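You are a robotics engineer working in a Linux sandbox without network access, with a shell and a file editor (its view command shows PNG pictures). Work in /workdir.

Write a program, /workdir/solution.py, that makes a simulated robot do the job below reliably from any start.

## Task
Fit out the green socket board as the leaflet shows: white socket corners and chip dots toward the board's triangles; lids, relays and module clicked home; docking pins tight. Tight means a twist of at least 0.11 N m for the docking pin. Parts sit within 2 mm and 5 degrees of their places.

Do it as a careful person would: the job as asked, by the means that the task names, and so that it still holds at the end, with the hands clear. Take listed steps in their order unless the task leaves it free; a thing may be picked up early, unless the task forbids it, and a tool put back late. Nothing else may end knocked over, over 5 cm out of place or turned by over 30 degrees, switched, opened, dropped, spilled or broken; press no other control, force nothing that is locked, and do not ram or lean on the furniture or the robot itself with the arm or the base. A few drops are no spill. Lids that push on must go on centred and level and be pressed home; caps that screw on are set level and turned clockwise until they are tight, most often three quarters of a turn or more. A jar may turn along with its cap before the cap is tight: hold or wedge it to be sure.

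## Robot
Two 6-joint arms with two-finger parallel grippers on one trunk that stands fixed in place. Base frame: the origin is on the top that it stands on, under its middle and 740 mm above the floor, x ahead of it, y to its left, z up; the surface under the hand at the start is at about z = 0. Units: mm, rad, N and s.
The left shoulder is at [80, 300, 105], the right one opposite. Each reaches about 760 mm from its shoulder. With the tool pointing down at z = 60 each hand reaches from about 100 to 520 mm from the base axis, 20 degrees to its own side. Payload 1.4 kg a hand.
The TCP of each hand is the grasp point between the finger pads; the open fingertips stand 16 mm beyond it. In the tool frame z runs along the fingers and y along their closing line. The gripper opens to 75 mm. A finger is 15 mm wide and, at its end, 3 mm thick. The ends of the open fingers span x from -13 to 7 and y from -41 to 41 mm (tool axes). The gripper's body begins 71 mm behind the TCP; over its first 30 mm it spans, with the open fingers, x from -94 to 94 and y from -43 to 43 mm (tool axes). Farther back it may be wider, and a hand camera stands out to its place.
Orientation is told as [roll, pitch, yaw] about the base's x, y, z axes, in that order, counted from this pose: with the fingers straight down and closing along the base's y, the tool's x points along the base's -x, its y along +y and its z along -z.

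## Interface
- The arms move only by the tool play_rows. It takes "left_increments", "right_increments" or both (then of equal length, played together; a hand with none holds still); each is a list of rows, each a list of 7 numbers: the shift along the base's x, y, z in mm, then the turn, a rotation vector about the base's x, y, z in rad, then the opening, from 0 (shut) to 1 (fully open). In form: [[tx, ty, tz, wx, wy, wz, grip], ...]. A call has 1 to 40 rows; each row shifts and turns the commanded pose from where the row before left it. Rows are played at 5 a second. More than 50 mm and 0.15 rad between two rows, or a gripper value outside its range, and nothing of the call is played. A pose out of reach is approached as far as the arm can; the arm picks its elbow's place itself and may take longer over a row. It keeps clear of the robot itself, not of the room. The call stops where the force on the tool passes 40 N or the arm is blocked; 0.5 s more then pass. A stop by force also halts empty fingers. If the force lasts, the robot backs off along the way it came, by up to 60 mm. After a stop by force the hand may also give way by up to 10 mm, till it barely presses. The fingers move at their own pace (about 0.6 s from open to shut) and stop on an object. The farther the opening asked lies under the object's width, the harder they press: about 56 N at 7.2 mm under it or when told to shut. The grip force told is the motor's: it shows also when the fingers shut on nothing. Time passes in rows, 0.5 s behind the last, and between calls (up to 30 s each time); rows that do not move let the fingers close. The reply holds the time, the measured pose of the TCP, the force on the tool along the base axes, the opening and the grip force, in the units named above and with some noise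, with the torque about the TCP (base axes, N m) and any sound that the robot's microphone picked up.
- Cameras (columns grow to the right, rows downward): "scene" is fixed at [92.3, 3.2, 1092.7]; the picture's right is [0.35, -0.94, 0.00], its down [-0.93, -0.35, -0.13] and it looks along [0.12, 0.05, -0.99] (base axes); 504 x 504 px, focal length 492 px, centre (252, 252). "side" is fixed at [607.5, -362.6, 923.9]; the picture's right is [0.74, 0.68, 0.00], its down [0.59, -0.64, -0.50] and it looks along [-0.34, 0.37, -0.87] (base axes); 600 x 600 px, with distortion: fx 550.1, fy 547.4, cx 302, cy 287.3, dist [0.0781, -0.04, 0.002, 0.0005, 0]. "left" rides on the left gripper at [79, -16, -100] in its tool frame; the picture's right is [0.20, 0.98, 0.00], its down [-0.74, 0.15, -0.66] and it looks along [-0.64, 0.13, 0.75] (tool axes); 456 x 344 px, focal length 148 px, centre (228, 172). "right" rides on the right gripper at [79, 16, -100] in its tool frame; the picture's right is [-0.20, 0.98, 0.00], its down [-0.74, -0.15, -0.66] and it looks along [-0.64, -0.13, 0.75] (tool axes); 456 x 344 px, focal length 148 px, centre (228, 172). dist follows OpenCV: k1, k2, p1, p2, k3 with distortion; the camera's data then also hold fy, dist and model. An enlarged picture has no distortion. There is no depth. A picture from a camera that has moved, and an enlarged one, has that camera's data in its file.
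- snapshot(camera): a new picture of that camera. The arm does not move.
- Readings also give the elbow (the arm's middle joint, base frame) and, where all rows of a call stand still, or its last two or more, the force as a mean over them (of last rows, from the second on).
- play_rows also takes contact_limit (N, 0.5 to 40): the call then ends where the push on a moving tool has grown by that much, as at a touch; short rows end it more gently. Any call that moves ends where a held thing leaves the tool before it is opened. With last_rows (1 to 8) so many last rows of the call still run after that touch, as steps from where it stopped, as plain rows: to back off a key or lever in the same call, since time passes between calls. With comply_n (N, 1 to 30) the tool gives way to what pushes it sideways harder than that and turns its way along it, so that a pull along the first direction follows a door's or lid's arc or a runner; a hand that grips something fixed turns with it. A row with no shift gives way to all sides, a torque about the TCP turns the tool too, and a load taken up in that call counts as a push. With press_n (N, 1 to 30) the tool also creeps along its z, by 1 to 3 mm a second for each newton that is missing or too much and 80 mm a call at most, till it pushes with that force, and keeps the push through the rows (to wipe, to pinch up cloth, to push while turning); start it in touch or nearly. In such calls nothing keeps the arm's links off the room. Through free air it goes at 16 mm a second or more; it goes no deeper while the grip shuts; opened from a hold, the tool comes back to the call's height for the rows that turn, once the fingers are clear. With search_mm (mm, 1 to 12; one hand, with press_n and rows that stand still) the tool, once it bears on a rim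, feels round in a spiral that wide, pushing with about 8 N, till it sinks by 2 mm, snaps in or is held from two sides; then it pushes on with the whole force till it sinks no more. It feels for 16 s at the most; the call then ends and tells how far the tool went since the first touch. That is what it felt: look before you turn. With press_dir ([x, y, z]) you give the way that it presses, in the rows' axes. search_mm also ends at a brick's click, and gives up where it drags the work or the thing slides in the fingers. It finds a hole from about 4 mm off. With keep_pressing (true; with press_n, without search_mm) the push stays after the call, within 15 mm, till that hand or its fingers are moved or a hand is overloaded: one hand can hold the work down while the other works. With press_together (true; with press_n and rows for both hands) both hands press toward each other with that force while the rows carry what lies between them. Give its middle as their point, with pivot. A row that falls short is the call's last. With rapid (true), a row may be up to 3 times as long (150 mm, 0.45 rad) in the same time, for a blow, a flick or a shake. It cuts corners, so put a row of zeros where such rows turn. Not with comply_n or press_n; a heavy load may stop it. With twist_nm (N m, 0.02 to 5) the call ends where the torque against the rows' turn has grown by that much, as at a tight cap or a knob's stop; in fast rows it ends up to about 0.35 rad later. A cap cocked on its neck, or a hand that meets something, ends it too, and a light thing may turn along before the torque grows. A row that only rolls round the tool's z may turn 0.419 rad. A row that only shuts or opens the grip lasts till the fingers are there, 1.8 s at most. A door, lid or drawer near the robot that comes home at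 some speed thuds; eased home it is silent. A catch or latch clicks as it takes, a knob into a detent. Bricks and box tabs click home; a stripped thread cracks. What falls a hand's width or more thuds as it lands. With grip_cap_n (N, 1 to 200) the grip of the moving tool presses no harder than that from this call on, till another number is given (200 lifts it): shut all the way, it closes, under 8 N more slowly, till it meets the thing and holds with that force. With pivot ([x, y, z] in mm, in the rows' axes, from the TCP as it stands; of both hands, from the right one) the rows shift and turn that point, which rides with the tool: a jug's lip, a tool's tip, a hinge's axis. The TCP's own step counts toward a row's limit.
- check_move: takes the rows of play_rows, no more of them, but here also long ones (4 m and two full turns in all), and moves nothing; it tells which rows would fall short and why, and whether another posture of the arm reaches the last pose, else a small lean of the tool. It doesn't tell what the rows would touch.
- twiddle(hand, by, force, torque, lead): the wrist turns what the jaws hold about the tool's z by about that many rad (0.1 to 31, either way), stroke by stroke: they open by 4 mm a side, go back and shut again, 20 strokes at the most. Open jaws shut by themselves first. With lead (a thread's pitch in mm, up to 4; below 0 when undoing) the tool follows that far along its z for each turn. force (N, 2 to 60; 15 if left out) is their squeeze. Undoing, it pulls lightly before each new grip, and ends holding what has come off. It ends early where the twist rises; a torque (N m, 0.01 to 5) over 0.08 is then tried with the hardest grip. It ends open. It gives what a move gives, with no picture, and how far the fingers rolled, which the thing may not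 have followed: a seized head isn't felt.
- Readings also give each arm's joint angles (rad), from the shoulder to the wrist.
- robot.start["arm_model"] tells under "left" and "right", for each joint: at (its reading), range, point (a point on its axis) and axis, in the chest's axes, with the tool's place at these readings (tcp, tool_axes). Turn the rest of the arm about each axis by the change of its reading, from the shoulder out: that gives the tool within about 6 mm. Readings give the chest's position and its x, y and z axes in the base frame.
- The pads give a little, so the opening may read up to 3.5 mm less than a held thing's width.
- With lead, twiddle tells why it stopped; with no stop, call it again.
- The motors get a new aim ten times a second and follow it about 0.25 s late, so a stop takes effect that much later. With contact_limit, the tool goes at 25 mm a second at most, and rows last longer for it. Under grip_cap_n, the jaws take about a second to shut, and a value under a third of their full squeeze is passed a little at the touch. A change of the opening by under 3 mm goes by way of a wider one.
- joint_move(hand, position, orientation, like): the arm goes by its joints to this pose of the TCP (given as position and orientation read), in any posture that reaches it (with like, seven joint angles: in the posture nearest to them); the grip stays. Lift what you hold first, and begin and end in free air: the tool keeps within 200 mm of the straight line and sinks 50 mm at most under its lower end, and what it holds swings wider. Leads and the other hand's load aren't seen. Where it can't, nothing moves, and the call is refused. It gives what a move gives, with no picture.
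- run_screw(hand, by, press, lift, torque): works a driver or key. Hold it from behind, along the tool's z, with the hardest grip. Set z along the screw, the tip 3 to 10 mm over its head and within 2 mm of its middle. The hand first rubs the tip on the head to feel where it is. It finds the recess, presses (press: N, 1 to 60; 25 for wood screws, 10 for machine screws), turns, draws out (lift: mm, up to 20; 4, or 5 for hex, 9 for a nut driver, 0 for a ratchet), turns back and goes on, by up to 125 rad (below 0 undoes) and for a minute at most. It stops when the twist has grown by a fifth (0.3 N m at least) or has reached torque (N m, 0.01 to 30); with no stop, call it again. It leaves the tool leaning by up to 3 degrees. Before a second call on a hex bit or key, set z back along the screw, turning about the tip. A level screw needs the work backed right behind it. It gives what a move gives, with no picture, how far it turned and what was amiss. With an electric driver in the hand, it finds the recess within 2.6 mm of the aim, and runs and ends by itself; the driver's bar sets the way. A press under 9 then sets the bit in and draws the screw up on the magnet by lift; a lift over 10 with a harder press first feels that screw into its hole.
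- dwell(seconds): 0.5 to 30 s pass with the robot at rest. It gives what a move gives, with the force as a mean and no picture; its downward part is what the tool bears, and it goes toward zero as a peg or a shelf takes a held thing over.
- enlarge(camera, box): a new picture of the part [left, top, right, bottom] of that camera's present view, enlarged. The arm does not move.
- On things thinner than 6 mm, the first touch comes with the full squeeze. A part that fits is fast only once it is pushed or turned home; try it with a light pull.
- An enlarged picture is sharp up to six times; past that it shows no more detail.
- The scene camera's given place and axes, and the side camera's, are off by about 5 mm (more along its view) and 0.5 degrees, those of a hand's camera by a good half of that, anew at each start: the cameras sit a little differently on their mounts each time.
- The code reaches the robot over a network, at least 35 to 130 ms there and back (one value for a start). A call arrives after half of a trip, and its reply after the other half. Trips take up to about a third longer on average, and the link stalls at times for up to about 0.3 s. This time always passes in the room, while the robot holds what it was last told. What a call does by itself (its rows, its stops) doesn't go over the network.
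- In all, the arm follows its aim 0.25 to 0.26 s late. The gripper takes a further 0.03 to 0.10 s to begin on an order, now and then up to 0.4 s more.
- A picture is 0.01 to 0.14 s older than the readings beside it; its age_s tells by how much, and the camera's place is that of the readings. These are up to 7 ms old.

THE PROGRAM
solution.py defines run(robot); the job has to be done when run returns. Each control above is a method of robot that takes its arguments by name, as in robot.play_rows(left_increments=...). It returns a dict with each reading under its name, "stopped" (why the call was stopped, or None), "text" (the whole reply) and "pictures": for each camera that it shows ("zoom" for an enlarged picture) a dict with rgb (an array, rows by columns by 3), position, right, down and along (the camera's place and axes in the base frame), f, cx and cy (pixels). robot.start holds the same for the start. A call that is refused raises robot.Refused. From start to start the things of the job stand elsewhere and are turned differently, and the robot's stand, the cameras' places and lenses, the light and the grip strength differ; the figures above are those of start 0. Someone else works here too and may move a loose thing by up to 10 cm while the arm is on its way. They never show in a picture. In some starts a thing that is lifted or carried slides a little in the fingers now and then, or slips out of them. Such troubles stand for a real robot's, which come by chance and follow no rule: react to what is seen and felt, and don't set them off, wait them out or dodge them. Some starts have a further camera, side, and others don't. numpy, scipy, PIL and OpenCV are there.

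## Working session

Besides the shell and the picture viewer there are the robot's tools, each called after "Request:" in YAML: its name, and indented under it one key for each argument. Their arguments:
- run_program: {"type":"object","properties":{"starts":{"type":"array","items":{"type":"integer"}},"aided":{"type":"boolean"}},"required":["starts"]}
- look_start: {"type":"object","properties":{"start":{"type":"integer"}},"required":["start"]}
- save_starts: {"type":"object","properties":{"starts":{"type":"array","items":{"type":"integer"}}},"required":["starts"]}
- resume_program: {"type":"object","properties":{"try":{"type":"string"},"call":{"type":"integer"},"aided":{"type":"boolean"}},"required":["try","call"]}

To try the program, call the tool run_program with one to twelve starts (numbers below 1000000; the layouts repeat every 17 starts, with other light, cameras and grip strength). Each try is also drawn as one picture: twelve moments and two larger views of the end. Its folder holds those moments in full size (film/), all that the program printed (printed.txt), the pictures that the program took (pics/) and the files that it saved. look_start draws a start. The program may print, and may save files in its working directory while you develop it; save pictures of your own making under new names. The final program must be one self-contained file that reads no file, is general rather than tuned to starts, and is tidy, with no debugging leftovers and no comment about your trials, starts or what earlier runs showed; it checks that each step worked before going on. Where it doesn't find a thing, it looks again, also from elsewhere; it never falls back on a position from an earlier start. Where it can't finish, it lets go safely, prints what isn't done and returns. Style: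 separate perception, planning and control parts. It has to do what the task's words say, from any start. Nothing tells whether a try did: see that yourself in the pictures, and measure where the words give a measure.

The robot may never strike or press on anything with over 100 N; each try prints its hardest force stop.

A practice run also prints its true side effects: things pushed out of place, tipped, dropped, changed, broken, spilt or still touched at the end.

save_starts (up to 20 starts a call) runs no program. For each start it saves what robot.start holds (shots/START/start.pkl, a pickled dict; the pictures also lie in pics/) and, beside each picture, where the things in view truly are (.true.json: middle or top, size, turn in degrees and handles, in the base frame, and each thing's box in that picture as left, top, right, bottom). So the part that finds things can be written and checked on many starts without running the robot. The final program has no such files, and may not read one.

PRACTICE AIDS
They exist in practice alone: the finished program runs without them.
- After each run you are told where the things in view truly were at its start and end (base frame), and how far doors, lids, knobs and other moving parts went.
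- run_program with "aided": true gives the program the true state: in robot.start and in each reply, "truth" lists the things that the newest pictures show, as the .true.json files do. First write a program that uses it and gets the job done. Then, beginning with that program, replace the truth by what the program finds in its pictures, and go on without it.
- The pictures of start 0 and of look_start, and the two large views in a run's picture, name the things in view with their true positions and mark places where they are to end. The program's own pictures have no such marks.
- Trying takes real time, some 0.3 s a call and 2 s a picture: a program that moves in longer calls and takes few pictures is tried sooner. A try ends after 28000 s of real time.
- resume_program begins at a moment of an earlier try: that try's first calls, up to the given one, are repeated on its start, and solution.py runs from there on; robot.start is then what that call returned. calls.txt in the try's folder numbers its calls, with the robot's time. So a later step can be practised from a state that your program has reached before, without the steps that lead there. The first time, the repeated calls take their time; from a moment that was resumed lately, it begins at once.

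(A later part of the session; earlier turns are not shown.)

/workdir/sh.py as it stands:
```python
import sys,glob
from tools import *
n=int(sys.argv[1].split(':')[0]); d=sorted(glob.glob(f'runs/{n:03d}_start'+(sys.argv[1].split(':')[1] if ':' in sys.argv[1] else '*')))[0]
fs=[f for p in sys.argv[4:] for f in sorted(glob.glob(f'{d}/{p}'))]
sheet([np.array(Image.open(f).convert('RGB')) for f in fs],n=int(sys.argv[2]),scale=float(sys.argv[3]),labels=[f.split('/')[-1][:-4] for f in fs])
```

```bash
cd /workdir && cat src/50_closeups.py src/72_hands.py; grep -v "search_shape\|_sight" runs/032_start44/trace.txt | awk '$1>=480 && $1<=560'
```

```text
# ======================================================================
# Perception: close-ups from a hand's camera
# ======================================================================

def fit_resting(kind, place, view, camera, screens, reach):
    """A part that rests within `reach` mm of a pose. Its height is known better than its size in the picture tells."""
    doubt = spread([reach / 2, reach / 2, 0.2], [0.4 * DEG, 0.4 * DEG, 5 * DEG])
    return search_shape(kind.shape, place, doubt, view, camera, reach, screens, np.array([-5, 0, 5]) * DEG, 3)


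def has_paint(kind, place, view, camera):
    """Whether a picture shows the part's colour where the part should be."""
    middle = kind.core.corners.mean(0)
    points = transform(inverse(camera) @ place, middle + 0.65 * (surface_points(kind.core, 4) - middle))
    colours = cv2.remap(view.rgb, view.project(points)[None].astype(np.float32), None, cv2.INTER_LINEAR)
    paints = sort_tints(tint_of(np.log(colours + np.float32(4))))
    return (paints[kind.paint] | (paints["green"] & (kind is CHIP))).mean() > 0.3


def recognise(kind, middle, view, camera, screens, bench):
    """A part that rests in any way near this point, or None."""
    pixel = np.linalg.norm(middle - camera[:3, 3]) / view.focal[0]
    table = TableMap(view.reduced(min(1.0, pixel / 0.55)), camera, screens)
    finder = PartFinder(table, bench)
    seen = finder.explain(kind, table.cells(at_height(circle(2 * kind.radius + 12, *middle[:2]), middle[2])), finder.free())
    return seen and fit_resting(kind, seen.fit.pose, view, camera, screens + bench.screens(), 4)


def squared(kind, hold):
    """A part's pose in the tool's frame as shut fingers leave it: centred between them and flat against them."""
    closing = hold[1, :3]
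    if kind is PIN:
        axis = unit(closing * [1, 1, 0])
    else:
        axis = np.array(nearest_axis(closing), float)
    axes = rotation(np.cross(hold[:3, :3] @ axis, EY)) @ hold[:3, :3]
    return pose(transform(hold, kind.middle) * [1, 0, 1] - axes @ kind.middle, axes)


def fit_held(kind, hold, tool, view, camera, screens, reach):
    """A part between the fingers, within `reach` mm of this pose in the tool's frame."""
    guess = tool @ squared(kind, hold)
    doubt = spread([2.0, 0.5, 2.0], [1 * DEG, (0.7 if kind is CHIP else 4) * DEG, 1 * DEG], tool[:3, :3])
    if not reach:
        return fit_shape(kind.shape, guess, doubt, [(view, camera)], screens, tool @ hold)
    return search_shape(kind.shape, guess, doubt, view, camera, reach, screens)


def fit_seated(kind, place, view, camera, screens):
    """A part that was let go on a seat: flat in it, unless the picture speaks for its standing high or on one edge."""
    sights, width = [(view, camera)], np.ptp(kind.core.corners[:, 0])
    flat = fit_shape(kind.shape, place, spread([0.7, 0.7, 0.3], [0.5 * DEG, 0.5 * DEG, 2 * DEG]), sights, screens)
    faults = [pose(EZ * kind.plug)] + [pose(EZ * kind.plug / 2, rotation(np.array([x, y, 0]) * kind.plug / width * tilt))
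                                       for x, y, tilt in [(0, 0, 0), *[(*side, 1) for side in SIDES]][kind is CHIP:]]
    doubt = spread([1.2, 1.2, 0.3], [0.7 * DEG, 0.7 * DEG, 2 * DEG])
    faulty = max((fit_shape(kind.shape, place @ fault, doubt, sights, screens) for fault in faults), key=lambda fit: fit.support)
    return flat if flat.support + 0.07 * (flat.support > 0.5) > faulty.support else faulty


def fit_board(board, view, camera, screens, reach):
    """The board, within `reach` mm of a pose, in a picture that shows a piece of it."""
    doubt = spread([2.0, 2.0, 1.0], [0.3 * DEG, 0.3 * DEG, 1 * DEG])
    if not reach:
        return fit_shape(BOARD_SHAPE, board, doubt, [(view, camera)], screens)
    return search_shape(BOARD_SHAPE, board, doubt, view, camera, reach, screens)


# ======================================================================
# Control: both arms over the bench
# ======================================================================

class Hands:
    """Moves either arm through free air, clear of the things on the bench and of the other arm."""

    def __init__(self, link, bench):
        self.link, self.bench = link, bench
        self.arms = {side: Arm(link, side) for side in OTHER}
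        self.models = {side: arm.model for side, arm in self.arms.items()}
        self.answers = {}   # what the robot has said of poses near its body

    def other(self, arm):
        return self.arms[OTHER[arm.side]]

    def mover(self, arm, bodies=None):
        other = self.other(arm)
        bodies = self.bench.bodies() if bodies is None else bodies
        if other.part is not None:
            bodies = bodies + [(solid, other.held_pose, 1.0) for solid in other.part.kind.hull]
        load = None if arm.part is None else transform(arm.hold, arm.part.kind.points)
        opening = max(arm.opening, arm.width)
        return Mover(arm.model, Clutter(bodies + arm_bodies(other.model, other.joints, other.width)), opening, load)

    def rows_together(self, steps):
        """Rows that take the hands through these joint angles and end together."""
        rows = {side: self.arms[side].rows(joints) for side, joints in steps.items()}
        count = max(map(len, rows.values()))
        return {f"{side}_increments": [self.arms[side].still_row] * (count - len(rows[side])) + rows[side] for side in rows}

    def _passes(self, routes):
        """Whether the robot's own guard against meeting itself lets the hands take these routes."""
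        steps = {side: joint_steps(self.models[side].nominal, route, 110.0, 0.45) for side, route in routes.items()}
        try:
            reply = self.link.call("check_move", **self.rows_together(steps))
        except Setback:
            return True
        return not any(f"{side} hand would fall short" in reply for side in routes)

    def allows(self, tools):
        """Whether the robot lets the hands come down through these poses. It is asked only where they are near its body."""
        routes, near = {}, len(tools) > 1
        for side, poses in tools.items():
            arm = self.arms[side]
            routes[side] = [arm.joints] + [arm.model.actual.solve(tool) for tool in (gateway(arm.model, poses[0]), *poses)]
            near |= any(min(math.dist(tool[:2, 3], arm.model.base), math.hypot(*tool[:2, 3])) < GUARDED for tool in poses)
        if not near:
            return True
        question = np.concatenate([arm.joints for arm in self.arms.values()] + [route[k] for route in routes.values() for k in (2, -1)])
        question = *routes, *np.round(question / 0.04)
        if question not in self.answers:
            self.answers[question] = self._passes(routes)
        return self.answers[question]

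    def travel(self, arm, goal, bodies=None):
        route = self.mover(arm, bodies).route(arm.joints, goal, lambda route: self._passes({arm.side: route}))
        if route is None:
            raise Setback(f"the {arm.side} arm finds no free way")
        arm.follow(route)

    def park(self, arm):
        goal = rest_pose(arm.model)
        distance, angle = gap(arm.pose, goal)
        if distance > 30 or angle > 0.2:
            self.travel(arm, goal)

    def swing(self, *stance):
        """Swing both hands, high over the table, to a heading and a radius; without them, to rest."""
        goals = {side: rest_pose(arm.model, *stance) for side, arm in self.arms.items()}
        if all(gap(arm.pose, goals[side])[0] < 35 for side, arm in self.arms.items()):
            return
        steps = {side: joint_steps(arm.model.nominal, [arm.joints, arm.model.actual.solve(goals[side])], *TRAVEL_STEP)
                 for side, arm in self.arms.items()}
        reply = self.link.call("play_rows", **self.rows_together(steps))
        if reply["stopped"]:
            raise Setback(f"the arms were stopped on their way: {reply['stopped']}")


class Calibration:
    """Finds how an arm truly stands, from its camera's views of its own fingers and of the board."""

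    VIEWS = [(0, 22, 0, 290), (-75, 0, 0, 230), (-40, 30, -25, 260), (0, -10, 0, 230), (40, 30, 25, 260), (75, 0, 0, 230)]

    def __init__(self, hands, arm):
        self.hands, self.arm, self.model, self.board = hands, arm, arm.model, hands.bench.board
        self.middle = transform(self.board, EZ * PCB_TOP)
        self.bodies = [(box(900, 400, 0, 500, 0, 370), self.board, 0.0), (box(2000, 2000, 0, 55), np.eye(4), 0.0),
                       (octagon(110, 0, 1200), np.eye(4), 0.0)]

    def sight_fingers(self):
        arm = self.arm
        view, camera = arm.look(transform(arm.pose, [-10, 0, -5]), 52)
        fit = search_shape(arm.fingers()[0], arm.pose, spread(3, 0.3 * DEG), view, camera, 8)
        if fit.support > 0.3:
            self.model.finger_sight = transform(inverse(camera) @ fit.pose, PAD)
            self.model.calibrate()

    def viewpoint(self, roll, tilt, bank, distance):
        heading = math.atan2(*(self.middle[:2] - self.model.base)[::-1])
        axes = Rotation.from_euler("ZYX", [heading, -tilt * DEG, bank * DEG]).as_matrix() @ rotation(EZ * roll * DEG) @ TOOL_DOWN
        sight = unit(self.model.mount[:3, 2] + EZ * 1.1) * distance + self.model.mount[:3, 3]
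        return self.hands.mover(self.arm, self.bodies).leaned(pose(self.middle - axes @ sight, axes), self.middle, room=12)

    def sight_board(self):
        rough = not self.model.board_sights
        view, camera = self.arm.look(self.middle, 135 if rough else 100)
        yaws = np.array([-7, -3.5, 0, 3.5, 7] if rough else [-3, 0, 3]) * DEG
        fit = search_shape(BOARD_SHAPE, self.board, spread(20, 5 * DEG), view, camera, 60 if rough else 25,
                           [self.arm.fingers()], yaws, 3 if rough else 2)
        if fit.support > 0.4:
            self.model.board_sights.append((self.arm.joints, inverse(camera) @ fit.pose, self.board))
            self.model.calibrate()

    def run(self):
        self.sight_fingers()
        for view in self.VIEWS:
            goal = self.viewpoint(*view)
            if goal is not None:
                self.hands.travel(self.arm, goal, self.bodies)
                self.arm.stand()
                self.sight_board()
        self.hands.travel(self.arm, rest_pose(self.model), self.bodies)
 480    = _slide_home True re 0.0 F[-3 -3 -0] w29.6 
 481     fit_held 0.67 len 668 [-0.1 0.4 -0.7][0.3 -0.7 0.4]
 481     fit_board 0.81 len 2328 [-1.2 -1.6 0.0][-0.2 0.2 -0.2]
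 481   = _measure [345.0 -84.8 29.5] OFF [0.2 0.1 1.2][1.1 -0.5 0.4] F[-3 -3 -0] w29.6 
 481   SEATED chip along 0.1 across -0.2 h 1.2 re 0.0 sz -0.89 [1.1 -0.5 0.4] F[-3 -3 -0] w29.6
 486     fit_board 0.81 len 2193 [-1.4 -1.6 0.5][-0.1 0.1 -0.1]
 486     fit_seated 0.60 len 876 [-0.5 -0.4 -0.4][-0.3 -0.2 -1.1]
 486 attempt chip tries 13 failed 0
 489  STATE 489 t 650.8 real 761 cpu 41
 500  choose chip tries 12 failed 0
 500  = choose (chip[309 -316 23], chip on site 1, Acc(right w31 gap6 lean8 at[309 -316 21] c2.5))  
 500  pick chip[309 -316 23] Acc(right w31 gap6 lean8 at[309 -316 21] c2.5)
 504     fit_resting 0.58 len 1039 [-0.9 -0.8 -0.3][-0.1 0.5 -0.1]
 507   = take True F[1 -1 0] w30.0 
 510     fit_held 0.78 len 1019 [1.2 -0.2 -1.0][-0.8 0.8 0.4]
 510  = pick right  
 510  mount right chip on site 1 Acc(right w31 gap6 lean9 at[346 1 32] c0.4 mounts)
 514   _insert right chip on site 1 [346.0 0.5 29.2] [340.7 0.5 68.7]
 515      fit_held 0.61 len 851 [-2.8 0.2 -2.7][0.2 1.6 0.3]
 515      fit_board 0.84 len 2239 [-1.2 0.6 0.2][-0.0 0.0 0.1]
 515    = _measure [344.7 1.1 29.4] OFF [-1.0 0.9 8.5][0.3 1.3 0.2] F[-4 -7 -2] w30.0 
 517      fit_held 0.59 len 864 [-0.3 0.2 0.1][-0.1 -0.1 -0.1]
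 517      fit_board 0.84 len 2336 [-1.1 0.5 0.8][0.0 -0.1 0.1]
 517    = _measure [344.8 1.0 29.9] OFF [-1.0 -0.1 7.2][-0.2 0.4 -0.1] F[4 3 1] w30.0 
 519      fit_held 0.59 len 863 [-0.6 -0.1 0.6][-0.1 0.2 -0.1]
 519      fit_board 0.83 len 2274 [-0.8 0.2 0.7][0.0 -0.0 0.0]
 519    = _measure [345.1 0.7 29.9] OFF [-1.6 -0.1 7.8][-0.3 0.6 -0.3] F[2 1 -1] w30.0 
 521      fit_held 0.61 len 849 [0.6 -0.1 -0.4][0.1 0.5 0.2]
 521      fit_board 0.83 len 2099 [-0.2 -0.4 0.3][0.0 0.0 -0.1]
 521    = _measure [346.0 0.1 29.5] OFF [0.7 1.5 8.5][0.0 0.9 -0.1] F[-3 -4 -1] w30.0 
 523      fit_held 0.61 len 845 [0.6 0.1 -0.5][-0.0 0.5 -0.0]
 523      fit_board 0.82 len 1937 [-0.0 -0.8 0.8][0.1 -0.1 -0.2]
 523    = _measure [346.1 -0.2 30.0] OFF [-0.3 -0.1 5.8][-0.2 1.6 -0.1] F[4 4 -0] w30.0 
 526      fit_held 0.66 len 711 [-1.3 -0.0 1.0][-0.3 0.1 0.1]
 526      fit_board 0.84 len 2152 [-0.7 0.0 0.2][-0.0 -0.1 -0.1]
 526    = _measure [345.3 0.6 29.4] OFF [0.6 -1.0 1.4][-0.2 0.1 -0.2] F[-2 -3 -1] w30.0 
 528    = _slide_home True re 0.0 F[-3 -3 -1] w30.0 
 529     fit_held 0.65 len 701 [-1.2 0.0 1.1][0.3 0.2 0.3]
 529     fit_board 0.84 len 2161 [-0.7 0.2 0.2][-0.0 -0.1 -0.1]
 529   = _measure [345.3 0.7 29.4] OFF [-0.0 -0.3 2.1][0.3 0.1 0.2] F[-3 -3 -1] w30.0 
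 529   SEATED chip along 0.0 across -0.3 h 2.1 re 0.0 sz -0.69 [0.3 0.1 0.2] F[-3 -3 -1] w30.0
 534     fit_board 0.85 len 2428 [-1.0 0.7 0.6][0.0 -0.0 0.0]
 534     fit_seated 0.51 len 889 [0.3 -0.4 2.3][-7.0 -0.1 -3.8]
 534   SETBACK the chip on site 1 does not sit in its place
 534  SETBACK the chip on site 1 does not sit in its place
 534 PRINT Setback: the chip on site 1 does not sit in its place.
 534 attempt chip tries 12 failed 1
 537  STATE 537 t 685.1 real 805 cpu 43
 548  choose chip tries 11 failed 1
 548  = choose (chip[346 0 33], chip on site 1, Acc(left w31 gap6 lean10 at[346 0 31] c3.1 mounts))  
 548  pick chip[346 0 33] Acc(left w31 gap6 lean10 at[346 0 31] c3.1 mounts)
 553     fit_resting 0.53 len 867 [2.1 -0.8 0.0][0.1 -0.2 0.9]
 553     recognise 0.54 len 575 (0, 0, 1)
 553   SETBACK the chip is not where it was
 553  SETBACK the chip is not where it was
 553 PRINT Setback: the chip is not where it was.
 553 attempt chip tries 11 failed 2
 556  STATE 556 t 698.3 real 822 cpu 44
```

```bash
cd /workdir && cat sh2.py; ls runs/032_start44/o05[0-5]*; ./py sh.py 032:44 3 0.8 'o0510*' 'o0523*' 'o0526*' 'o0529*' 'o0534*' 'o0553*'; grep -v "search_shape\|_sight" runs/032_start45/trace.txt | awk '$1>=590 && $1<=680'
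```

```text
import sys,glob
from tools import *
# sh2.py cols scale RUN:START:CALL ...
fs=[]
for a in sys.argv[3:]:
    r,s,*cs=a.split(':')
    for c in cs: fs+=sorted(glob.glob(f'runs/{int(r):03d}_start{s}/[om]{int(c):04d}*.jpg'))
sheet([np.array(Image.open(f).convert('RGB')) for f in fs],n=int(sys.argv[1]),scale=float(sys.argv[2]),labels=[f.split('start')[-1][:-4] for f in fs])
runs/032_start44/o0504_sting.jpg
runs/032_start44/o0510_held.jpg
runs/032_start44/o0515_held.jpg
runs/032_start44/o0517_held.jpg
runs/032_start44/o0519_held.jpg
runs/032_start44/o0521_held.jpg
runs/032_start44/o0523_held.jpg
runs/032_start44/o0526_held.jpg
runs/032_start44/o0529_held.jpg
runs/032_start44/o0534_board.jpg
runs/032_start44/o0553_sting.jpg
 595   = take True F[-1 1 -0] w29.9 
 598     fit_held 0.82 len 989 [0.4 1.1 -1.8][-0.2 -0.5 -0.1]
 598  = pick right  
 598  mount right chip on site 1 Acc(right w31 gap6 lean8 at[343 8 32] c0.5 mounts)
 602   _insert right chip on site 1 [343.3 7.5 29.2] [343.2 1.5 68.7]
 603      fit_held 0.53 len 808 [-0.1 -1.4 1.1][0.9 0.9 -0.5]
 603      fit_board 0.80 len 2034 [-0.1 0.8 0.6][-0.0 0.1 -0.0]
 603    = _measure [343.3 8.4 29.9] OFF [-0.3 -2.8 9.2][0.8 0.7 -0.7] F[-1 0 1] w29.9 
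 605      fit_held 0.58 len 806 [-0.1 -0.6 0.6][0.3 -0.4 -0.3]
 605      fit_board 0.79 len 2085 [-0.7 1.8 0.6][-0.0 0.1 0.1]
 605    = _measure [342.6 9.3 29.9] OFF [1.9 -1.0 9.5][0.6 -0.4 -1.1] F[-4 -5 -2] w29.9 
 607      fit_held 0.69 len 799 [0.0 -0.2 0.0][0.7 -0.4 0.9]
 607      fit_board 0.79 len 2044 [-0.7 1.7 0.7][0.0 0.1 0.1]
 607    = _measure [342.6 9.2 30.0] OFF [-0.5 -0.3 8.0][0.8 -0.9 0.6] F[0 -1 1] w29.9 
 609      fit_held 0.61 len 650 [-0.1 -0.8 0.6][0.4 0.6 -0.9]
 609      fit_board 0.79 len 1861 [-0.7 1.6 0.6][0.0 0.2 0.1]
 609    = _measure [342.6 9.1 29.9] OFF [-0.5 -1.2 0.8][1.2 -0.3 -0.2] F[1 -0 3] w29.9 
 611    = _slide_home True re 0.0 F[-4 -6 -0] w29.9 
 612     fit_held 0.60 len 652 [-0.0 0.1 -0.1][0.3 0.1 0.1]
 612     fit_board 0.78 len 1812 [-0.5 1.6 0.7][0.0 0.2 0.1]
 612   = _measure [342.9 9.1 30.0] OFF [-0.5 -1.1 0.8][1.5 -0.3 -0.1] F[-4 -6 -0] w29.9 
 612   SEATED chip along -1.1 across 0.3 h 0.8 re 0.0 sz -0.74 [1.5 -0.3 -0.1] F[-4 -6 -0] w29.9
 617     fit_board 0.81 len 2052 [-0.7 1.7 1.1][0.1 0.2 0.0]
 617     fit_seated 0.53 len 980 [-0.3 -0.8 2.2][-8.8 -0.0 0.8]
 617   SETBACK the chip on site 1 does not sit in its place
 617  SETBACK the chip on site 1 does not sit in its place
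 617 PRINT Setback: the chip on site 1 does not sit in its place.
 617 attempt chip tries 12 failed 1
 620  STATE 620 t 802.7 real 947 cpu 55
 631  choose chip tries 11 failed 1
 631  = choose (chip[343 7 33], chip on site 1, Acc(right w31 gap6 lean12 at[343 7 31] c3.2 mounts))  
 631  pick chip[343 7 33] Acc(right w31 gap6 lean12 at[343 7 31] c3.2 mounts)
 635     fit_resting 0.46 len 743 [-1.1 0.7 -0.0][0.2 0.2 -6.0]
 635     recognise 0.60 len 1176 (0, 0, 1)
 635  choose chip tries 11 failed 1
 635  = choose (chip[328 17 31], chip on site 1, Acc(left w31 gap6 lean18 at[328 17 29] c3.3))  
 635  pick chip[328 17 31] Acc(left w31 gap6 lean18 at[328 17 29] c3.3)
 642     fit_resting 0.56 len 1212 [1.8 5.8 -0.0][0.1 -0.1 0.3]
 645     fit_resting 0.56 len 1058 [0.2 0.1 0.0][-0.1 -0.3 0.1]
 648   = take False F[-0 -0 1] w0.0 
 650   SETBACK the left hand did not get hold of the chip
 650  SETBACK the left hand did not get hold of the chip
 650 PRINT Setback: the left hand did not get hold of the chip.
 650 attempt chip tries 11 failed 2
 653  STATE 653 t 836.8 real 978 cpu 58
 665  choose chip tries 10 failed 2
 665  = choose (chip[328 17 31], chip on site 1, Acc(right w31 gap6 lean22 at[328 17 29] c3.5))  
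 665  pick chip[328 17 31] Acc(right w31 gap6 lean22 at[328 17 29] c3.5)
 669     fit_resting 0.54 len 864 [3.0 -8.8 -0.0][0.2 -0.0 -1.9]
 669     recognise 0.48 len 881 (0, 0, 1)
 669  choose chip tries 10 failed 2
 669  = choose (chip[331 8 31], chip on site 1, Acc(right w31 gap6 lean8 at[331 8 29] c3.2 mounts))  
 669  pick chip[331 8 31] Acc(right w31 gap6 lean8 at[331 8 29] c3.2 mounts)
 673     fit_resting 0.57 len 917 [-3.7 8.5 0.0][-0.1 -0.1 1.8]
 673  choose chip tries 10 failed 2
 673  = choose (chip[328 17 31], chip on site 1, Acc(right w31 gap2 lean48 at[328 17 29] c13.1))  
 673  pick chip[328 17 31] Acc(right w31 gap2 lean48 at[328 17 29] c13.1)
 678     fit_resting 0.52 len 598 [6.6 0.6 0.0][0.3 -0.2 -0.7]
 678     recognise 0.53 len 959 (0, 0, 1)
 678   NO PAINT
 678   SETBACK the chip is not where it was
 678  SETBACK the chip is not where it was
 678 PRINT Setback: the chip is not where it was.
 678 attempt chip tries 10 failed 3
```

View /tmp/s.png

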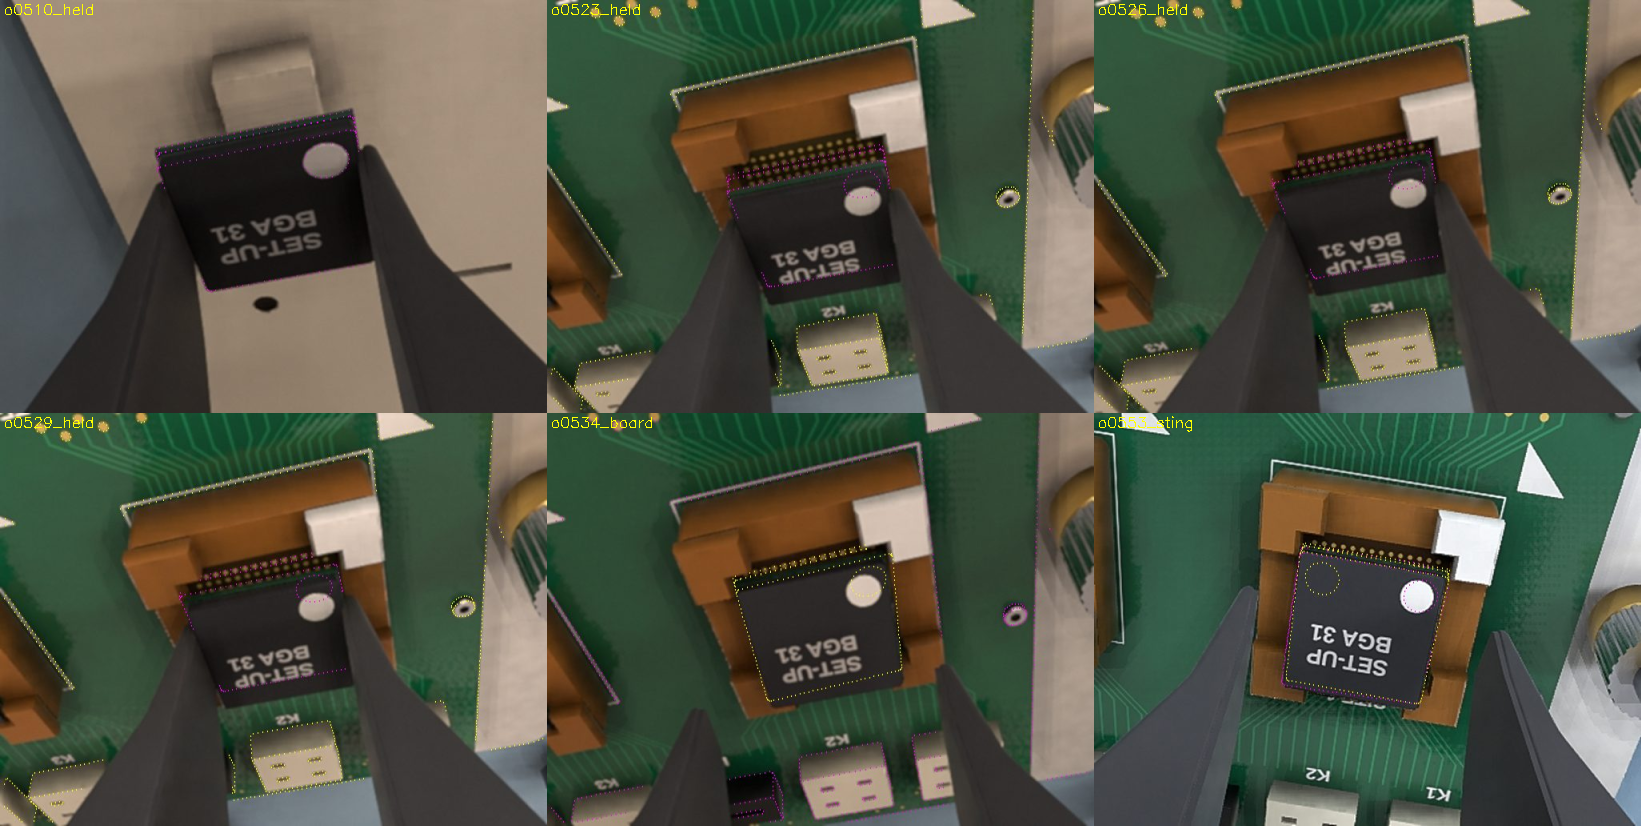

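```bash
cd /workdir && cat src/25_shapes.py src/30_fit.py src/35_models.py; ./py sh.py 032:45 3 0.8 'o0598*' 'o0607*' 'o0612*' 'o0617*' 'o0635*' 'o0642*'
```

```text
# ======================================================================
# Perception: shapes made of convex solids, and the edges that they show
# ======================================================================

def rectangle(width, depth, x=0.0, y=0.0, radius=0.0):
    """Corners of a rectangle, anticlockwise; `radius` rounds them."""
    angles = np.linspace(0, math.pi / 2, 5) if radius else [0]
    return np.array([(x + sx * (width / 2 - radius) + radius * math.cos(a + k * math.pi / 2),
                      y + sy * (depth / 2 - radius) + radius * math.sin(a + k * math.pi / 2))
                     for k, (sx, sy) in enumerate([(1, 1), (-1, 1), (-1, -1), (1, -1)]) for a in angles])


def circle(diameter, x=0.0, y=0.0, count=24):
    angles = np.arange(count) * 2 * math.pi / count
    radius = diameter / (1 + math.cos(math.pi / count))
    return np.column_stack([x + radius * np.cos(angles), y + radius * np.sin(angles)])


def at_height(outline, z):
    return np.column_stack([outline, np.full(len(outline), float(z))])


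class Solid:
    """A convex body, skinned over rings of equally many corners."""

    def __init__(self, paint, *rings):
        self.paint = paint
        rings = np.array(rings, float)
        levels, count = rings.shape[:2]
        self.corners = rings.reshape(-1, 3)
        index = np.arange(levels * count).reshape(levels, count)
        self.faces = [list(index[0]), list(index[-1])] + [
            [index[a, k], index[a, (k + 1) % count], index[a + 1, (k + 1) % count], index[a + 1, k]]
            for a in range(levels - 1) for k in range(count)]
        middle, planes, sides = self.corners.mean(0), [], {}
        for number, face in enumerate(self.faces):
            points = self.corners[face]
            normal = unit(np.cross(points, np.roll(points, -1, 0)).sum(0))
            normal *= np.sign(normal @ (points.mean(0) - middle))
            planes.append(np.append(normal, -(self.corners @ normal).max()))
            for pair in zip(face, face[1:] + face[:1]):
                sides.setdefault(tuple(sorted(pair)), []).append(number)
        self.planes = np.array(planes)
        self.sides = np.array([[*pair, *faces] for pair, faces in sides.items()])

    def depth(self, points):
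        """How far the points lie inside; below zero outside."""
        return -(points @ self.planes[:, :3].T + self.planes[:, 3]).max(-1)

    def hides(self, eye, points, grow):
        """Which points the solid, grown by `grow`, hides from the eye."""
        return rays_meet(self.planes[:, None], eye, points, grow)


def rays_meet(planes, eye, points, grow):
    """Which rays from the eye to the points meet a solid; `planes` holds the faces by rows and the solids by columns."""
    start = planes[..., :3] @ eye + planes[..., 3] - grow
    slope = planes[..., :3] @ (points - eye).T + 1e-9
    crossing = -start[..., None] / slope
    enter = np.where(slope < 0, crossing, 0).max(0)
    leave = np.where(slope > 0, crossing, 1).min(0)
    return (enter < np.minimum(leave, 1)).any(0)


def prism(paint, outline, bottom, top):
    return Solid(paint, at_height(outline, bottom), at_height(outline, top))


def block(paint, width, depth, bottom, top, x=0.0, y=0.0, radius=0.0, bevel=0.0):
    outline = rectangle(width, depth, x, y, radius)
    if not bevel:
        return prism(paint, outline, bottom, top)
    inner = rectangle(width - 2 * bevel, depth - 2 * bevel, x, y, radius and max(radius - bevel, 0.1))
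    return Solid(paint, at_height(inner, bottom), at_height(outline, bottom + bevel),
                 at_height(outline, top - bevel), at_height(inner, top))


def lathe(paint, profile, x=0.0, y=0.0):
    return Solid(paint, *[at_height(circle(diameter, x, y), z) for diameter, z in profile])


@dataclass
class Mark:
    """An outline printed on or cut into a face; `tone` is 1 where it is lighter inside, -1 where darker."""
    corners: np.ndarray
    tone: int
    normal: tuple = (0, 0, 1)


def mark(outline, z, tone):
    return Mark(at_height(outline, z), tone)


class Shape:
    """Solids and marks, with sample points along all edges that can show in a picture."""

    def __init__(self, solids, marks=(), spacing=1.0):
        self.solids = list(solids)
        self.corners = np.concatenate([solid.corners for solid in self.solids])
        self.groups = [np.stack([solid.planes for solid in self.solids if len(solid.planes) == count], 1)
                       for count in {len(solid.planes) for solid in self.solids}]
        lines = [(solid.corners[i], solid.corners[j], solid.planes[a, :3], solid.planes[b, :3], np.zeros(3), number,
                  a < 2 or solid.planes[a, :3] @ solid.planes[b, :3] < math.cos(50 * DEG))
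                 for number, solid in enumerate(self.solids) for i, j, a, b in solid.sides]
        for item in marks:
            normal, middle = np.array(item.normal, float), item.corners.mean(0)
            for start, end in zip(item.corners, np.roll(item.corners, -1, 0)):
                inward = unit(np.cross(normal, end - start))
                light = inward * np.sign(inward @ (middle - start)) * item.tone
                lines.append((start, end, normal, normal, light, -1, True))
        self.lines = [np.array(column) for column in zip(*lines)]
        start, end, first, second, light, owner, sharp = self.lines
        length = np.linalg.norm(end - start, axis=1)
        count = np.maximum(1, np.round(length / spacing)).astype(int)
        line = np.repeat(np.arange(len(count)), count)
        share = np.concatenate([(np.arange(n) + 0.5) / n for n in count])
        points = start[line] + share[:, None] * (end - start)[line]
        keep = self._exposed(points, first[line], second[line], owner[line]) & (length[line] > 1e-6)
        self.line, self.share, self.points = line[keep], share[keep], points[keep]
        self.first, self.second, self.light, self.owner, self.sharp = (
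            column[self.line] for column in (first, second, light, owner, sharp))
        self.tangents = unit(end - start)[self.line]
        self.lengths = (length / count)[self.line]

    def _exposed(self, points, first, second, owner):
        """Leave out edges that are buried, or where two solids of one paint join flush."""
        paints = np.array([solid.paint for solid in self.solids])
        beyond = [points + 0.05 * unit(first - second * (first * second).sum(1, keepdims=True)) - 0.02 * second,
                  points + 0.05 * unit(second - first * (first * second).sum(1, keepdims=True)) - 0.02 * first]
        outside = points + 0.04 * unit(first + second)
        buried, flush = np.zeros(len(points), bool), np.zeros(len(points), bool)
        covered = np.zeros((2, len(points)), bool)
        for number, solid in enumerate(self.solids):
            near = np.flatnonzero((solid.depth(points) > -0.1) & (owner != number) & (owner >= 0))
            inside = np.array([solid.depth(p[near]) > 0 for p in beyond])
            covered[:, near] |= inside
            buried[near] |= solid.depth(outside[near]) > 0
            flush[near] |= inside.any(0) & (paints[owner[near]] == solid.paint)
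        return ~(covered.all(0) | (flush & ~buried))

    def hides(self, eye, points, grow=-0.03):
        return np.any([rays_meet(planes, eye, points, grow) for planes in self.groups], 0)

    def visible(self, eye):
        """Indices of the edge samples that show from an eye, given in the shape's frame."""
        sight = unit(eye - self.points)
        first, second = (sight * self.first).sum(1), (sight * self.second).sum(1)
        outline = first * second < 0
        index = np.flatnonzero(outline | (self.sharp & (first > 0.05) & (second > 0.05)))
        return index[~self.hides(eye, self.points[index])]


# ======================================================================
# Perception: fitting a shape's edges to pictures
# ======================================================================

def spread(shift, spin, axes=np.eye(3)):
    """Covariance of a small motion, from its deviations along and about the given axes."""
    result = np.zeros((6, 6))
    result[:3, :3] = axes @ np.diag(np.broadcast_to(shift, 3) ** 2.0) @ axes.T
    result[3:, 3:] = axes @ np.diag(np.broadcast_to(spin, 3) ** 2.0) @ axes.T
    return result


def nudged(frame, twist):
    """The pose shifted, and turned about its own origin, along the axes that it is given in."""
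    return pose(frame[:3, 3] + twist[:3], rotation(twist[3:]) @ frame[:3, :3])


@dataclass
class Fit:
    pose: np.ndarray
    covariance: np.ndarray
    support: float      # share of the expected edge length that the pictures confirm
    length: float       # expected edge length, in pixels

    @property
    def evidence(self):
        """What speaks for this fit against others in the same picture."""
        return (self.support - 0.35) * self.length


class Outline:
    """The edges that a shape at some pose should show in one view."""

    def __init__(self, view, camera, shape, place, screens):
        self.view, self.camera = view, camera
        index = shape.visible(transform(inverse(place), camera[:3, 3]))
        points = transform(place, shape.points[index])
        local = transform(inverse(camera), points)
        keep = view.contains(view.project(local), 3) & (local[:, 2] > 10)
        for other, frame, grow in screens:
            back = inverse(frame)
            keep[keep] = ~other.hides(transform(back, camera[:3, 3]), transform(back, points[keep]), grow)
        self.index = index = index[keep]
        self.points, self.tangents, self.light = shape.points[index], shape.tangents[index], shape.light[index]
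        self.lengths = shape.lengths[index]
        self.update(place)

    def update(self, place):
        local = inverse(self.camera) @ place
        points = transform(local, self.points)
        self.pixels = self.view.project(points)
        along = (self.view.project(points + 0.1 * self.tangents @ local[:3, :3].T) - self.pixels) * 10
        self.weights = np.minimum(np.linalg.norm(along, axis=1) * self.lengths, 8.0)
        self.normals = unit(along)[:, ::-1] * [1, -1]
        light = self.view.project(points + 0.1 * self.light @ local[:3, :3].T) - self.pixels
        self.tone = np.sign((light * self.normals).sum(1)) * self.light.any(1)
        scaled = self.normals * self.view.focal / points[:, 2:]
        push = np.column_stack([scaled, -(scaled * points[:, :2]).sum(1) / points[:, 2]]) @ self.camera[:3, :3].T
        self.jacobian = np.column_stack([push, np.cross(self.points @ place[:3, :3].T, push)])

    def profiles(self, reach):
        """Edge strength, from 0 to 1, at whole pixels across each sample; it counts at its peaks alone."""
        steps = np.arange(-reach - 2, reach + 3)
        line = self.pixels[:, None] + steps[None, :, None] * self.normals[:, None]
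        along = self.normals[:, None, ::-1] * [1, -1]
        colour = sum(cv2.remap(self.view.smooth, (line + k * along).astype(np.float32), None, cv2.INTER_LINEAR,
                               borderMode=cv2.BORDER_REPLICATE) for k in (-1.2, 0, 1.2)) / 3
        slope = (colour[:, 2:] - colour[:, :-2]) / 2
        size = np.sqrt((slope * slope).sum(2))
        size = np.where(slope.sum(2) * self.tone[:, None] < 0, 0, size)
        before, here, after = size[:, :-2], size[:, 1:-1], size[:, 2:]
        peak = (here > before) & (here >= after)
        where = steps[2:-2] + np.where(peak, 0.5 * (before - after) / np.minimum(before - 2 * here + after, -1e-6), 0)
        strength = here * here / (here * here + self.view.faint ** 2)
        return np.where(peak, strength * (0.6 + 0.4 * here / (here + 4 * self.view.faint)), 0), where


def fit_shape(shape, guess, covariance, sights, screens=(), start=None, widths=(4, 2.5, 1.5, 1.0)):
    """Refine a pose from edges. `sights` pairs views with their cameras' poses; `screens` may hide edges."""
    place = guess if start is None else start
    prior = np.linalg.inv(covariance)
    information, support, length = prior, 0.0, 0.0
    for width in widths:
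        outlines = [Outline(view, camera, shape, place, screens) for view, camera in sights]
        outlines = [outline for outline in outlines if len(outline.index) > 8]
        if not outlines:
            return Fit(guess, covariance, 0.0, 0.0)
        strength, where = (np.concatenate(a) for a in zip(*[o.profiles(int(3 * width)) for o in outlines]))
        jacobian = np.concatenate([outline.jacobian for outline in outlines])
        weights = np.concatenate([outline.weights for outline in outlines])
        length = weights.sum()
        trust = weights / (0.3 * width * width * max(15.0, math.sqrt(length)))
        offset, step = np.concatenate(difference(guess, place)), np.zeros(6)
        for _ in range(6):
            miss = where - (jacobian @ step)[:, None]
            match = strength * np.exp(-0.5 * (miss / width) ** 2)
            best = match.argmax(1)[:, None]
            match, miss = (np.take_along_axis(a, best, 1)[:, 0] for a in (match, miss))
            weighted = jacobian * (trust * match)[:, None]
            information = prior + weighted.T @ jacobian
            step += np.linalg.solve(information, weighted.T @ miss - prior @ (offset + step))
        place, support = nudged(place, step), (match @ weights) / length
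    return Fit(place, np.linalg.inv(information), support, length)


def slide_shape(shape, place, view, camera, reach, screens=(), count=1):
    """Poses, best first, to which the shape can be slid across the picture by up to `reach` mm to meet edges."""
    outline = Outline(view, camera, shape, place, screens)
    if len(outline.index) < 9:
        return []
    middle = transform(inverse(camera), transform(place, outline.points.mean(0)))
    pixel = middle[2] / view.focal[0]
    radius = min(int(reach / pixel / 2) + 1, view.BORDER - 2)
    angle = np.arctan2(outline.normals[:, 1], outline.normals[:, 0]) + (outline.tone < 0) * math.pi
    sector = np.round(angle / (math.pi / 8)).astype(int)
    layer = np.where(outline.tone == 0, 16 + sector % 8, sector % 16)
    column, row = np.round((outline.pixels - 0.5) / 2).astype(int).T + view.BORDER - radius
    total = np.zeros((2 * radius + 1,) * 2, np.float32)
    stride = max(1, len(layer) // 500)
    for k, v, u, weight in zip(layer[::stride], row[::stride], column[::stride], outline.weights[::stride]):
        total += np.float32(weight) * view.edge_fields[k][v:v + 2 * radius + 1, u:u + 2 * radius + 1]
    total /= 255 * outline.weights[::stride].sum()
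    peaks = np.argwhere(total == ndimage.maximum_filter(total, 5))
    peaks = peaks[np.argsort(-total[tuple(peaks.T)])[:count]]
    return [(float(total[v, u]), shifted(place, camera[:3, :2] @ [u - radius, v - radius] * 2 * pixel)) for v, u in peaks]


def search_shape(shape, guess, covariance, view, camera, reach, screens=(), yaws=(0,), tries=2):
    """The best fit within `reach` mm of a guess, tried at these turns about the vertical."""
    starts = [found for yaw in yaws for found in
              slide_shape(shape, nudged(guess, np.array([0, 0, 0, 0, 0, yaw])), view, camera, reach, screens, tries)]
    starts.sort(key=lambda found: -found[0])
    fits = [fit_shape(shape, guess, covariance, [(view, camera)], screens, place, (6, 4, 2.5, 1.5, 1.0)) for _, place in starts[:tries]]
    return max(fits, key=lambda fit: fit.support, default=Fit(guess, covariance, 0.0, 0.0))


# ======================================================================
# The things of the job. A part's frame lies under its middle, with z up as it is mounted.
# The board's frame lies on the table under its middle, with y toward the row of relays.
# ======================================================================

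CORNERS = [(1, 1), (-1, 1), (-1, -1), (1, -1)]
SIDES = [(1, 0), (0, 1), (-1, 0), (0, -1)]
UP, DOWN, X_UP, Y_UP = (0, 0, 1), (0, 0, -1), (1, 0, 0), (0, 1, 0)
PCB_TOP, BUSH_TOP, BASE_TOP, SLOT_TOP, TRAY_TOP, PEDESTAL_TOP = 17.2, 23.7, 26.1, 26.9, 10.8, 21.0
SITES = [(-42, -22), (42, -22)]
BUSHES = [(-103, -22), (103, -22)]
RELAY_BASES = [(-68, 48), (-35, 48), (35, 48), (68, 48)]
MODULE_SLOT = (0, 48)
PIN_ENTRY = 6.3     # how high over its seat a docking pin stands when its thread starts
PEDESTALS = [(-36, -60), (36, -60)]


def board_shape():
    solids = [block("steel", 231, 150, 0, 14.2, radius=8.2), block("green", 179.8, 149.8, 14.2, PCB_TOP),
              block("black", 27.7, 11.6, PCB_TOP, SLOT_TOP, *MODULE_SLOT)]
    marks = [mark(rectangle(18.8, 2.1, *MODULE_SLOT), SLOT_TOP, -1)]
    for x, y in SITES:
        triangle = np.array([(-37.3, -26.9), (-26.9, -37.3), (-26.9, -26.9)]) + (x, y)
        marks += [mark(rectangle(50.8, 50.8, x, y), PCB_TOP, 1), mark(rectangle(49.1, 49.1, x, y), PCB_TOP, -1),
                  mark(triangle, PCB_TOP, 1)]
        marks += [mark(circle(1.8, x + 3.6 * k, -65.1 - 1.25 * (-1) ** (k + 9), 8), PCB_TOP, 1) for k in range(-9, 10)]
        solids += [lathe("steel", [(3.8, PCB_TOP), (3.8, 23.1), (2.3, 24.1)], x + k, y - k) for k in (-18.5, 18.5)]
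    for x, y in RELAY_BASES:
        solids.append(block("white", 24, 19.85, PCB_TOP, BASE_TOP, x, y))
        marks += [mark(rectangle(3.85, 1.85, x + 5.5 * a, y + 4 * b), BASE_TOP, -1) for a, b in CORNERS]
    for x, y in BUSHES:
        solids.append(lathe("brass", [(20, 14), (20, BUSH_TOP)], x, y))
        marks.append(mark(circle(8, x, y), BUSH_TOP, 0))
    solids += [lathe("steel", [(5.2, PCB_TOP), (5.2, 18.8)], x, y) for x in (-85, 85) for y in (-69, 0, 69)]
    return Shape(solids, marks, 1.5)


def tray_shape():
    marks = [mark(rectangle(16.2, 11.4, x, 68), TRAY_TOP, -1) for x in (-57, -19, 19, 57)]
    marks += [mark(rectangle(19.2, 2.4, 0, 4), TRAY_TOP, -1)] + [mark(circle(5.2, x, 4), TRAY_TOP, -1) for x in (-50, 50)]
    return Shape([block("cream", 152, 190, 0, TRAY_TOP, radius=6.5, bevel=0.5)], marks, 2.0)


def socket_shape():
    posts = [block("white" if (a, b) == (-1, -1) else "brown", *size, 11.8, 16.5, a * x, b * y)
             for a, b in CORNERS for size, x, y in (((12.5, 7.6), 17.55, 20), ((7.6, 12.5), 20, 17.55))]
    return Shape([block("brown", 48, 48, 0, 12, radius=2.4), *posts], [mark(rectangle(30.85, 30.85), 12, -1)])


def chip_shape():
    return Shape([block("green", 31, 31, 0, 1.2), block("black", 30.9, 30.9, 1.2, 4.4, radius=0.9)],
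                 [mark(circle(7.05, -10.25, -10.25), 4.4, 1)])


def lid_shape():
    legs = [block("black", 2 if a else 17.6, 2 if b else 17.6, 0, 10, 26.1 * a, 26.1 * b) for a, b in SIDES]
    screws = [mark(circle(4.4, 21.1 * a, 21.1 * b, 12), 18.2, 0) for a, b in CORNERS]
    return Shape([block("blue", 54.9, 54.9, 10, 18, radius=4.8), *legs], [mark(rectangle(26.7, 26.7), 18, 0), *screws])


def sink_shape():
    row = np.linspace(-14.38, 14.38, 6)
    return Shape([block("steel", 25.5, 25.5, 0, 9.5), block("steel", 32.1, 32.1, 9.5, 12.6),
                  *[block("steel", 3.34, 3.34, 12.6, 26.6, x, y) for x in row for y in row]])


def pin_shape():
    return Shape([lathe("steel", [(5, 0), (5, 8)]), lathe("steel", [(19.65, 8), (19.65, 24)]),
                  lathe("steel", [(10, 24), (10, 43.5), (7.3, 49.3), (2.9, 52)])])


def relay_shape(paint):
    blades = [block("steel", 3, 1.15, -0.2, 7, 5.55 * a, 4.05 * b) for a, b in CORNERS]
    return Shape([block(paint, 22.15, 16.1, 7, 31.2, radius=1.6, bevel=0.3), *blades])


def module_shape():
    return Shape([block("red", 26.3, 12.25, 8, 30.1, radius=2.65, bevel=0.6), block("brass", 18.25, 1.05, -0.1, 8)])


def octagon(diameter, bottom, top, x=0.0, y=0.0):
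    return prism("", circle(diameter * 1.04, x, y, 8), bottom, top)


def box(width, depth, bottom, top, x=0.0, y=0.0):
    return block("", width, depth, bottom, top, x, y)


@dataclass(frozen=True)
class Faces:
    """Two opposite faces that the fingers can hold: the sides, across one axis, of a box round the part's z."""
    axis: int
    size: tuple
    bottom: float
    cost: float = 0.0

    @property
    def centre(self):
        return EZ * (self.bottom + self.size[2] / 2)


@dataclass(eq=False)
class Kind:
    name: str
    paint: str              # its main colour
    count: int              # how many the job needs
    shape: Shape            # what it looks like
    hull: list              # what it takes up
    faces: list             # where it can be held
    turns: int              # in how many turns about its z it is the same
    floor: float            # how low the fingers may reach on it when it is mounted
    plug: float             # how deep it sinks into its seat
    sides: tuple = ()       # axes that can point up when it lies on a side
    key: tuple = None       # a white spot that tells its four corners apart
    drop: float = 0.0       # how high over its seat it is let go, because the fingers reach below it
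    range_error: float = 0.0    # how much farther from the camera it looks between the fingers than it is

    @property
    def attitudes(self):
        """The axes of its own that can point up when it rests."""
        return [UP, *self.sides] + [DOWN] * (self is not PIN)

    @cached_property
    def points(self):
        return np.concatenate([surface_points(solid, 8) for solid in self.hull])

    @cached_property
    def screen(self):
        return Shape(self.hull, spacing=20)

    @cached_property
    def core(self):
        return max(self.hull, key=lambda solid: np.ptp(solid.corners, axis=0).prod())

    @cached_property
    def middle(self):
        return np.array([0, 0, self.points[:, 2].max() / 2])

    @cached_property
    def radius(self):
        return np.linalg.norm(self.shape.corners - self.middle, axis=1).max()

    def resting(self, up):
        """The part's pose with this axis of its own up, over a frame on the table under its middle."""
        tip = np.eye(3) if up == UP else rotation(EX * math.pi if up == DOWN else np.cross(up, EZ) * math.pi / 2)
        return pose(-tip @ self.middle - EZ * ((self.shape.corners - self.middle) @ tip[2]).min(), tip)


def surface_points(solid, spacing):
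    """Points on a solid's corners and along its edges."""
    points = [solid.corners]
    for start, end in solid.corners[solid.sides[:, :2]]:
        points.append(np.linspace(start, end, int(np.linalg.norm(end - start) / spacing) + 2)[1:-1])
    return np.concatenate(points)


def square_faces(width, bottom, top, length=None):
    return [Faces(0, (width, length or width, top - bottom), bottom), Faces(1, (length or width, width, top - bottom), bottom)]


def relay_kind(paint):
    return Kind(f"{paint} relay", paint, 2, relay_shape(paint), [box(22, 16, 7, 31), box(14, 9, 0, 7)],
                [Faces(1, (22, 16, 24), 7), Faces(0, (22, 16, 24), 7, 0.3), Faces(2, (14, 9, 31), 0, 2.0)],
                2, 11.0, 7.3, (X_UP, Y_UP), range_error=3.2)


PIN = Kind("docking pin", "grey", 2, pin_shape(), [octagon(5, 0, 8), octagon(20, 8, 24), octagon(10, 24, 52)],
           [Faces(1, (6, 20, 16), 8), Faces(1, (4, 10, 14), 30, 0.3)], 24, 11.0, 8.0, (X_UP,))
SOCKET = Kind("socket", "brown", 2, socket_shape(),
              [box(48, 48, 0, 12)] + [box(12.8, 12.8, 12, 16.5, 17.6 * a, 17.6 * b) for a, b in CORNERS],
              square_faces(48, 0, 12), 1, 2.5, 7.0, key=(-19.5, -19.5, 16.5))
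CHIP = Kind("chip", "black", 2, chip_shape(), [box(31, 31, 0, 4)], square_faces(31, 0, 4), 1, -2.0, 4.5,
            key=(-10.25, -10.25, 4.4), drop=2.8)
LID = Kind("lid", "blue", 2, lid_shape(), [box(55, 55, 10, 18), box(54.4, 18, 0, 10), box(18, 54.4, 0, 10)],
           square_faces(55, 10, 18, 44), 4, 6.0, 10.0)
SINK = Kind("heat sink", "grey", 2, sink_shape(), [box(26, 26, 0, 9.3), box(32, 32, 9.3, 27)],
            square_faces(32, 9.3, 27), 4, 11.0, 8.5, (X_UP,))
ORANGE_RELAY, BLACK_RELAY = relay_kind("orange"), relay_kind("black")
MODULE = Kind("module", "red", 1, module_shape(), [box(26, 12, 8, 30), box(18, 2, 0, 8)],
              [Faces(1, (26, 12, 22), 8), Faces(0, (26, 12, 22), 8, 0.3), Faces(2, (18, 8, 30), 0, 2.0)],
              2, 12.0, 8.0, (Y_UP, X_UP), range_error=1.5)
LOOK_ALIKES = [(LID,), (SOCKET, ORANGE_RELAY), (MODULE,), (CHIP, BLACK_RELAY), (SINK, PIN)]
KINDS = [kind for family in LOOK_ALIKES for kind in family]

BOARD_SHAPE, TRAY_SHAPE = board_shape(), tray_shape()
SLOT_HULL = box(28, 12, PCB_TOP, SLOT_TOP, *MODULE_SLOT)
BOARD_HULL = [box(232, 152, 0, PCB_TOP), SLOT_HULL, *[box(24, 20, PCB_TOP, BASE_TOP, x, y) for x, y in RELAY_BASES],
              *[octagon(20, 14, BUSH_TOP, x, y) for x, y in BUSHES]]
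TRAY_HULL = [box(152, 190, 0, TRAY_TOP), *[box(17, 17, TRAY_TOP, PEDESTAL_TOP, x, y) for x, y in PEDESTALS]]


@lru_cache(maxsize=None)
def finger_shape(opening):
    """The fingers as the hand's camera sees them, in the tool's frame."""
    levels = [(13.7, -3.3, 5.35, 0, 3.0), (-3.4, -20, 5.7, 0.05, 5.6), (-19.6, -34.2, 6.4, 1.1, 9.1), (-41.6, -58.6, 5.1, 3.4, 20.1)]
    return Shape(finger_solids(opening, levels), spacing=1.5)


def finger_solids(opening, levels):
    """Both fingers, from levels of z, back x, front x, and the inner and outer face's distance from the pad."""
    solids = []
    for sign in (-1, 1):
        rings = [[(x, sign * (opening / 2 + y), z) for x, y in ((back, inner), (front, inner), (front, outer), (back, outer))]
                 for z, back, front, inner, outer in levels]
        solids += [Solid("black", lower, upper) for lower, upper in zip(rings, rings[1:])]
    return solids
```

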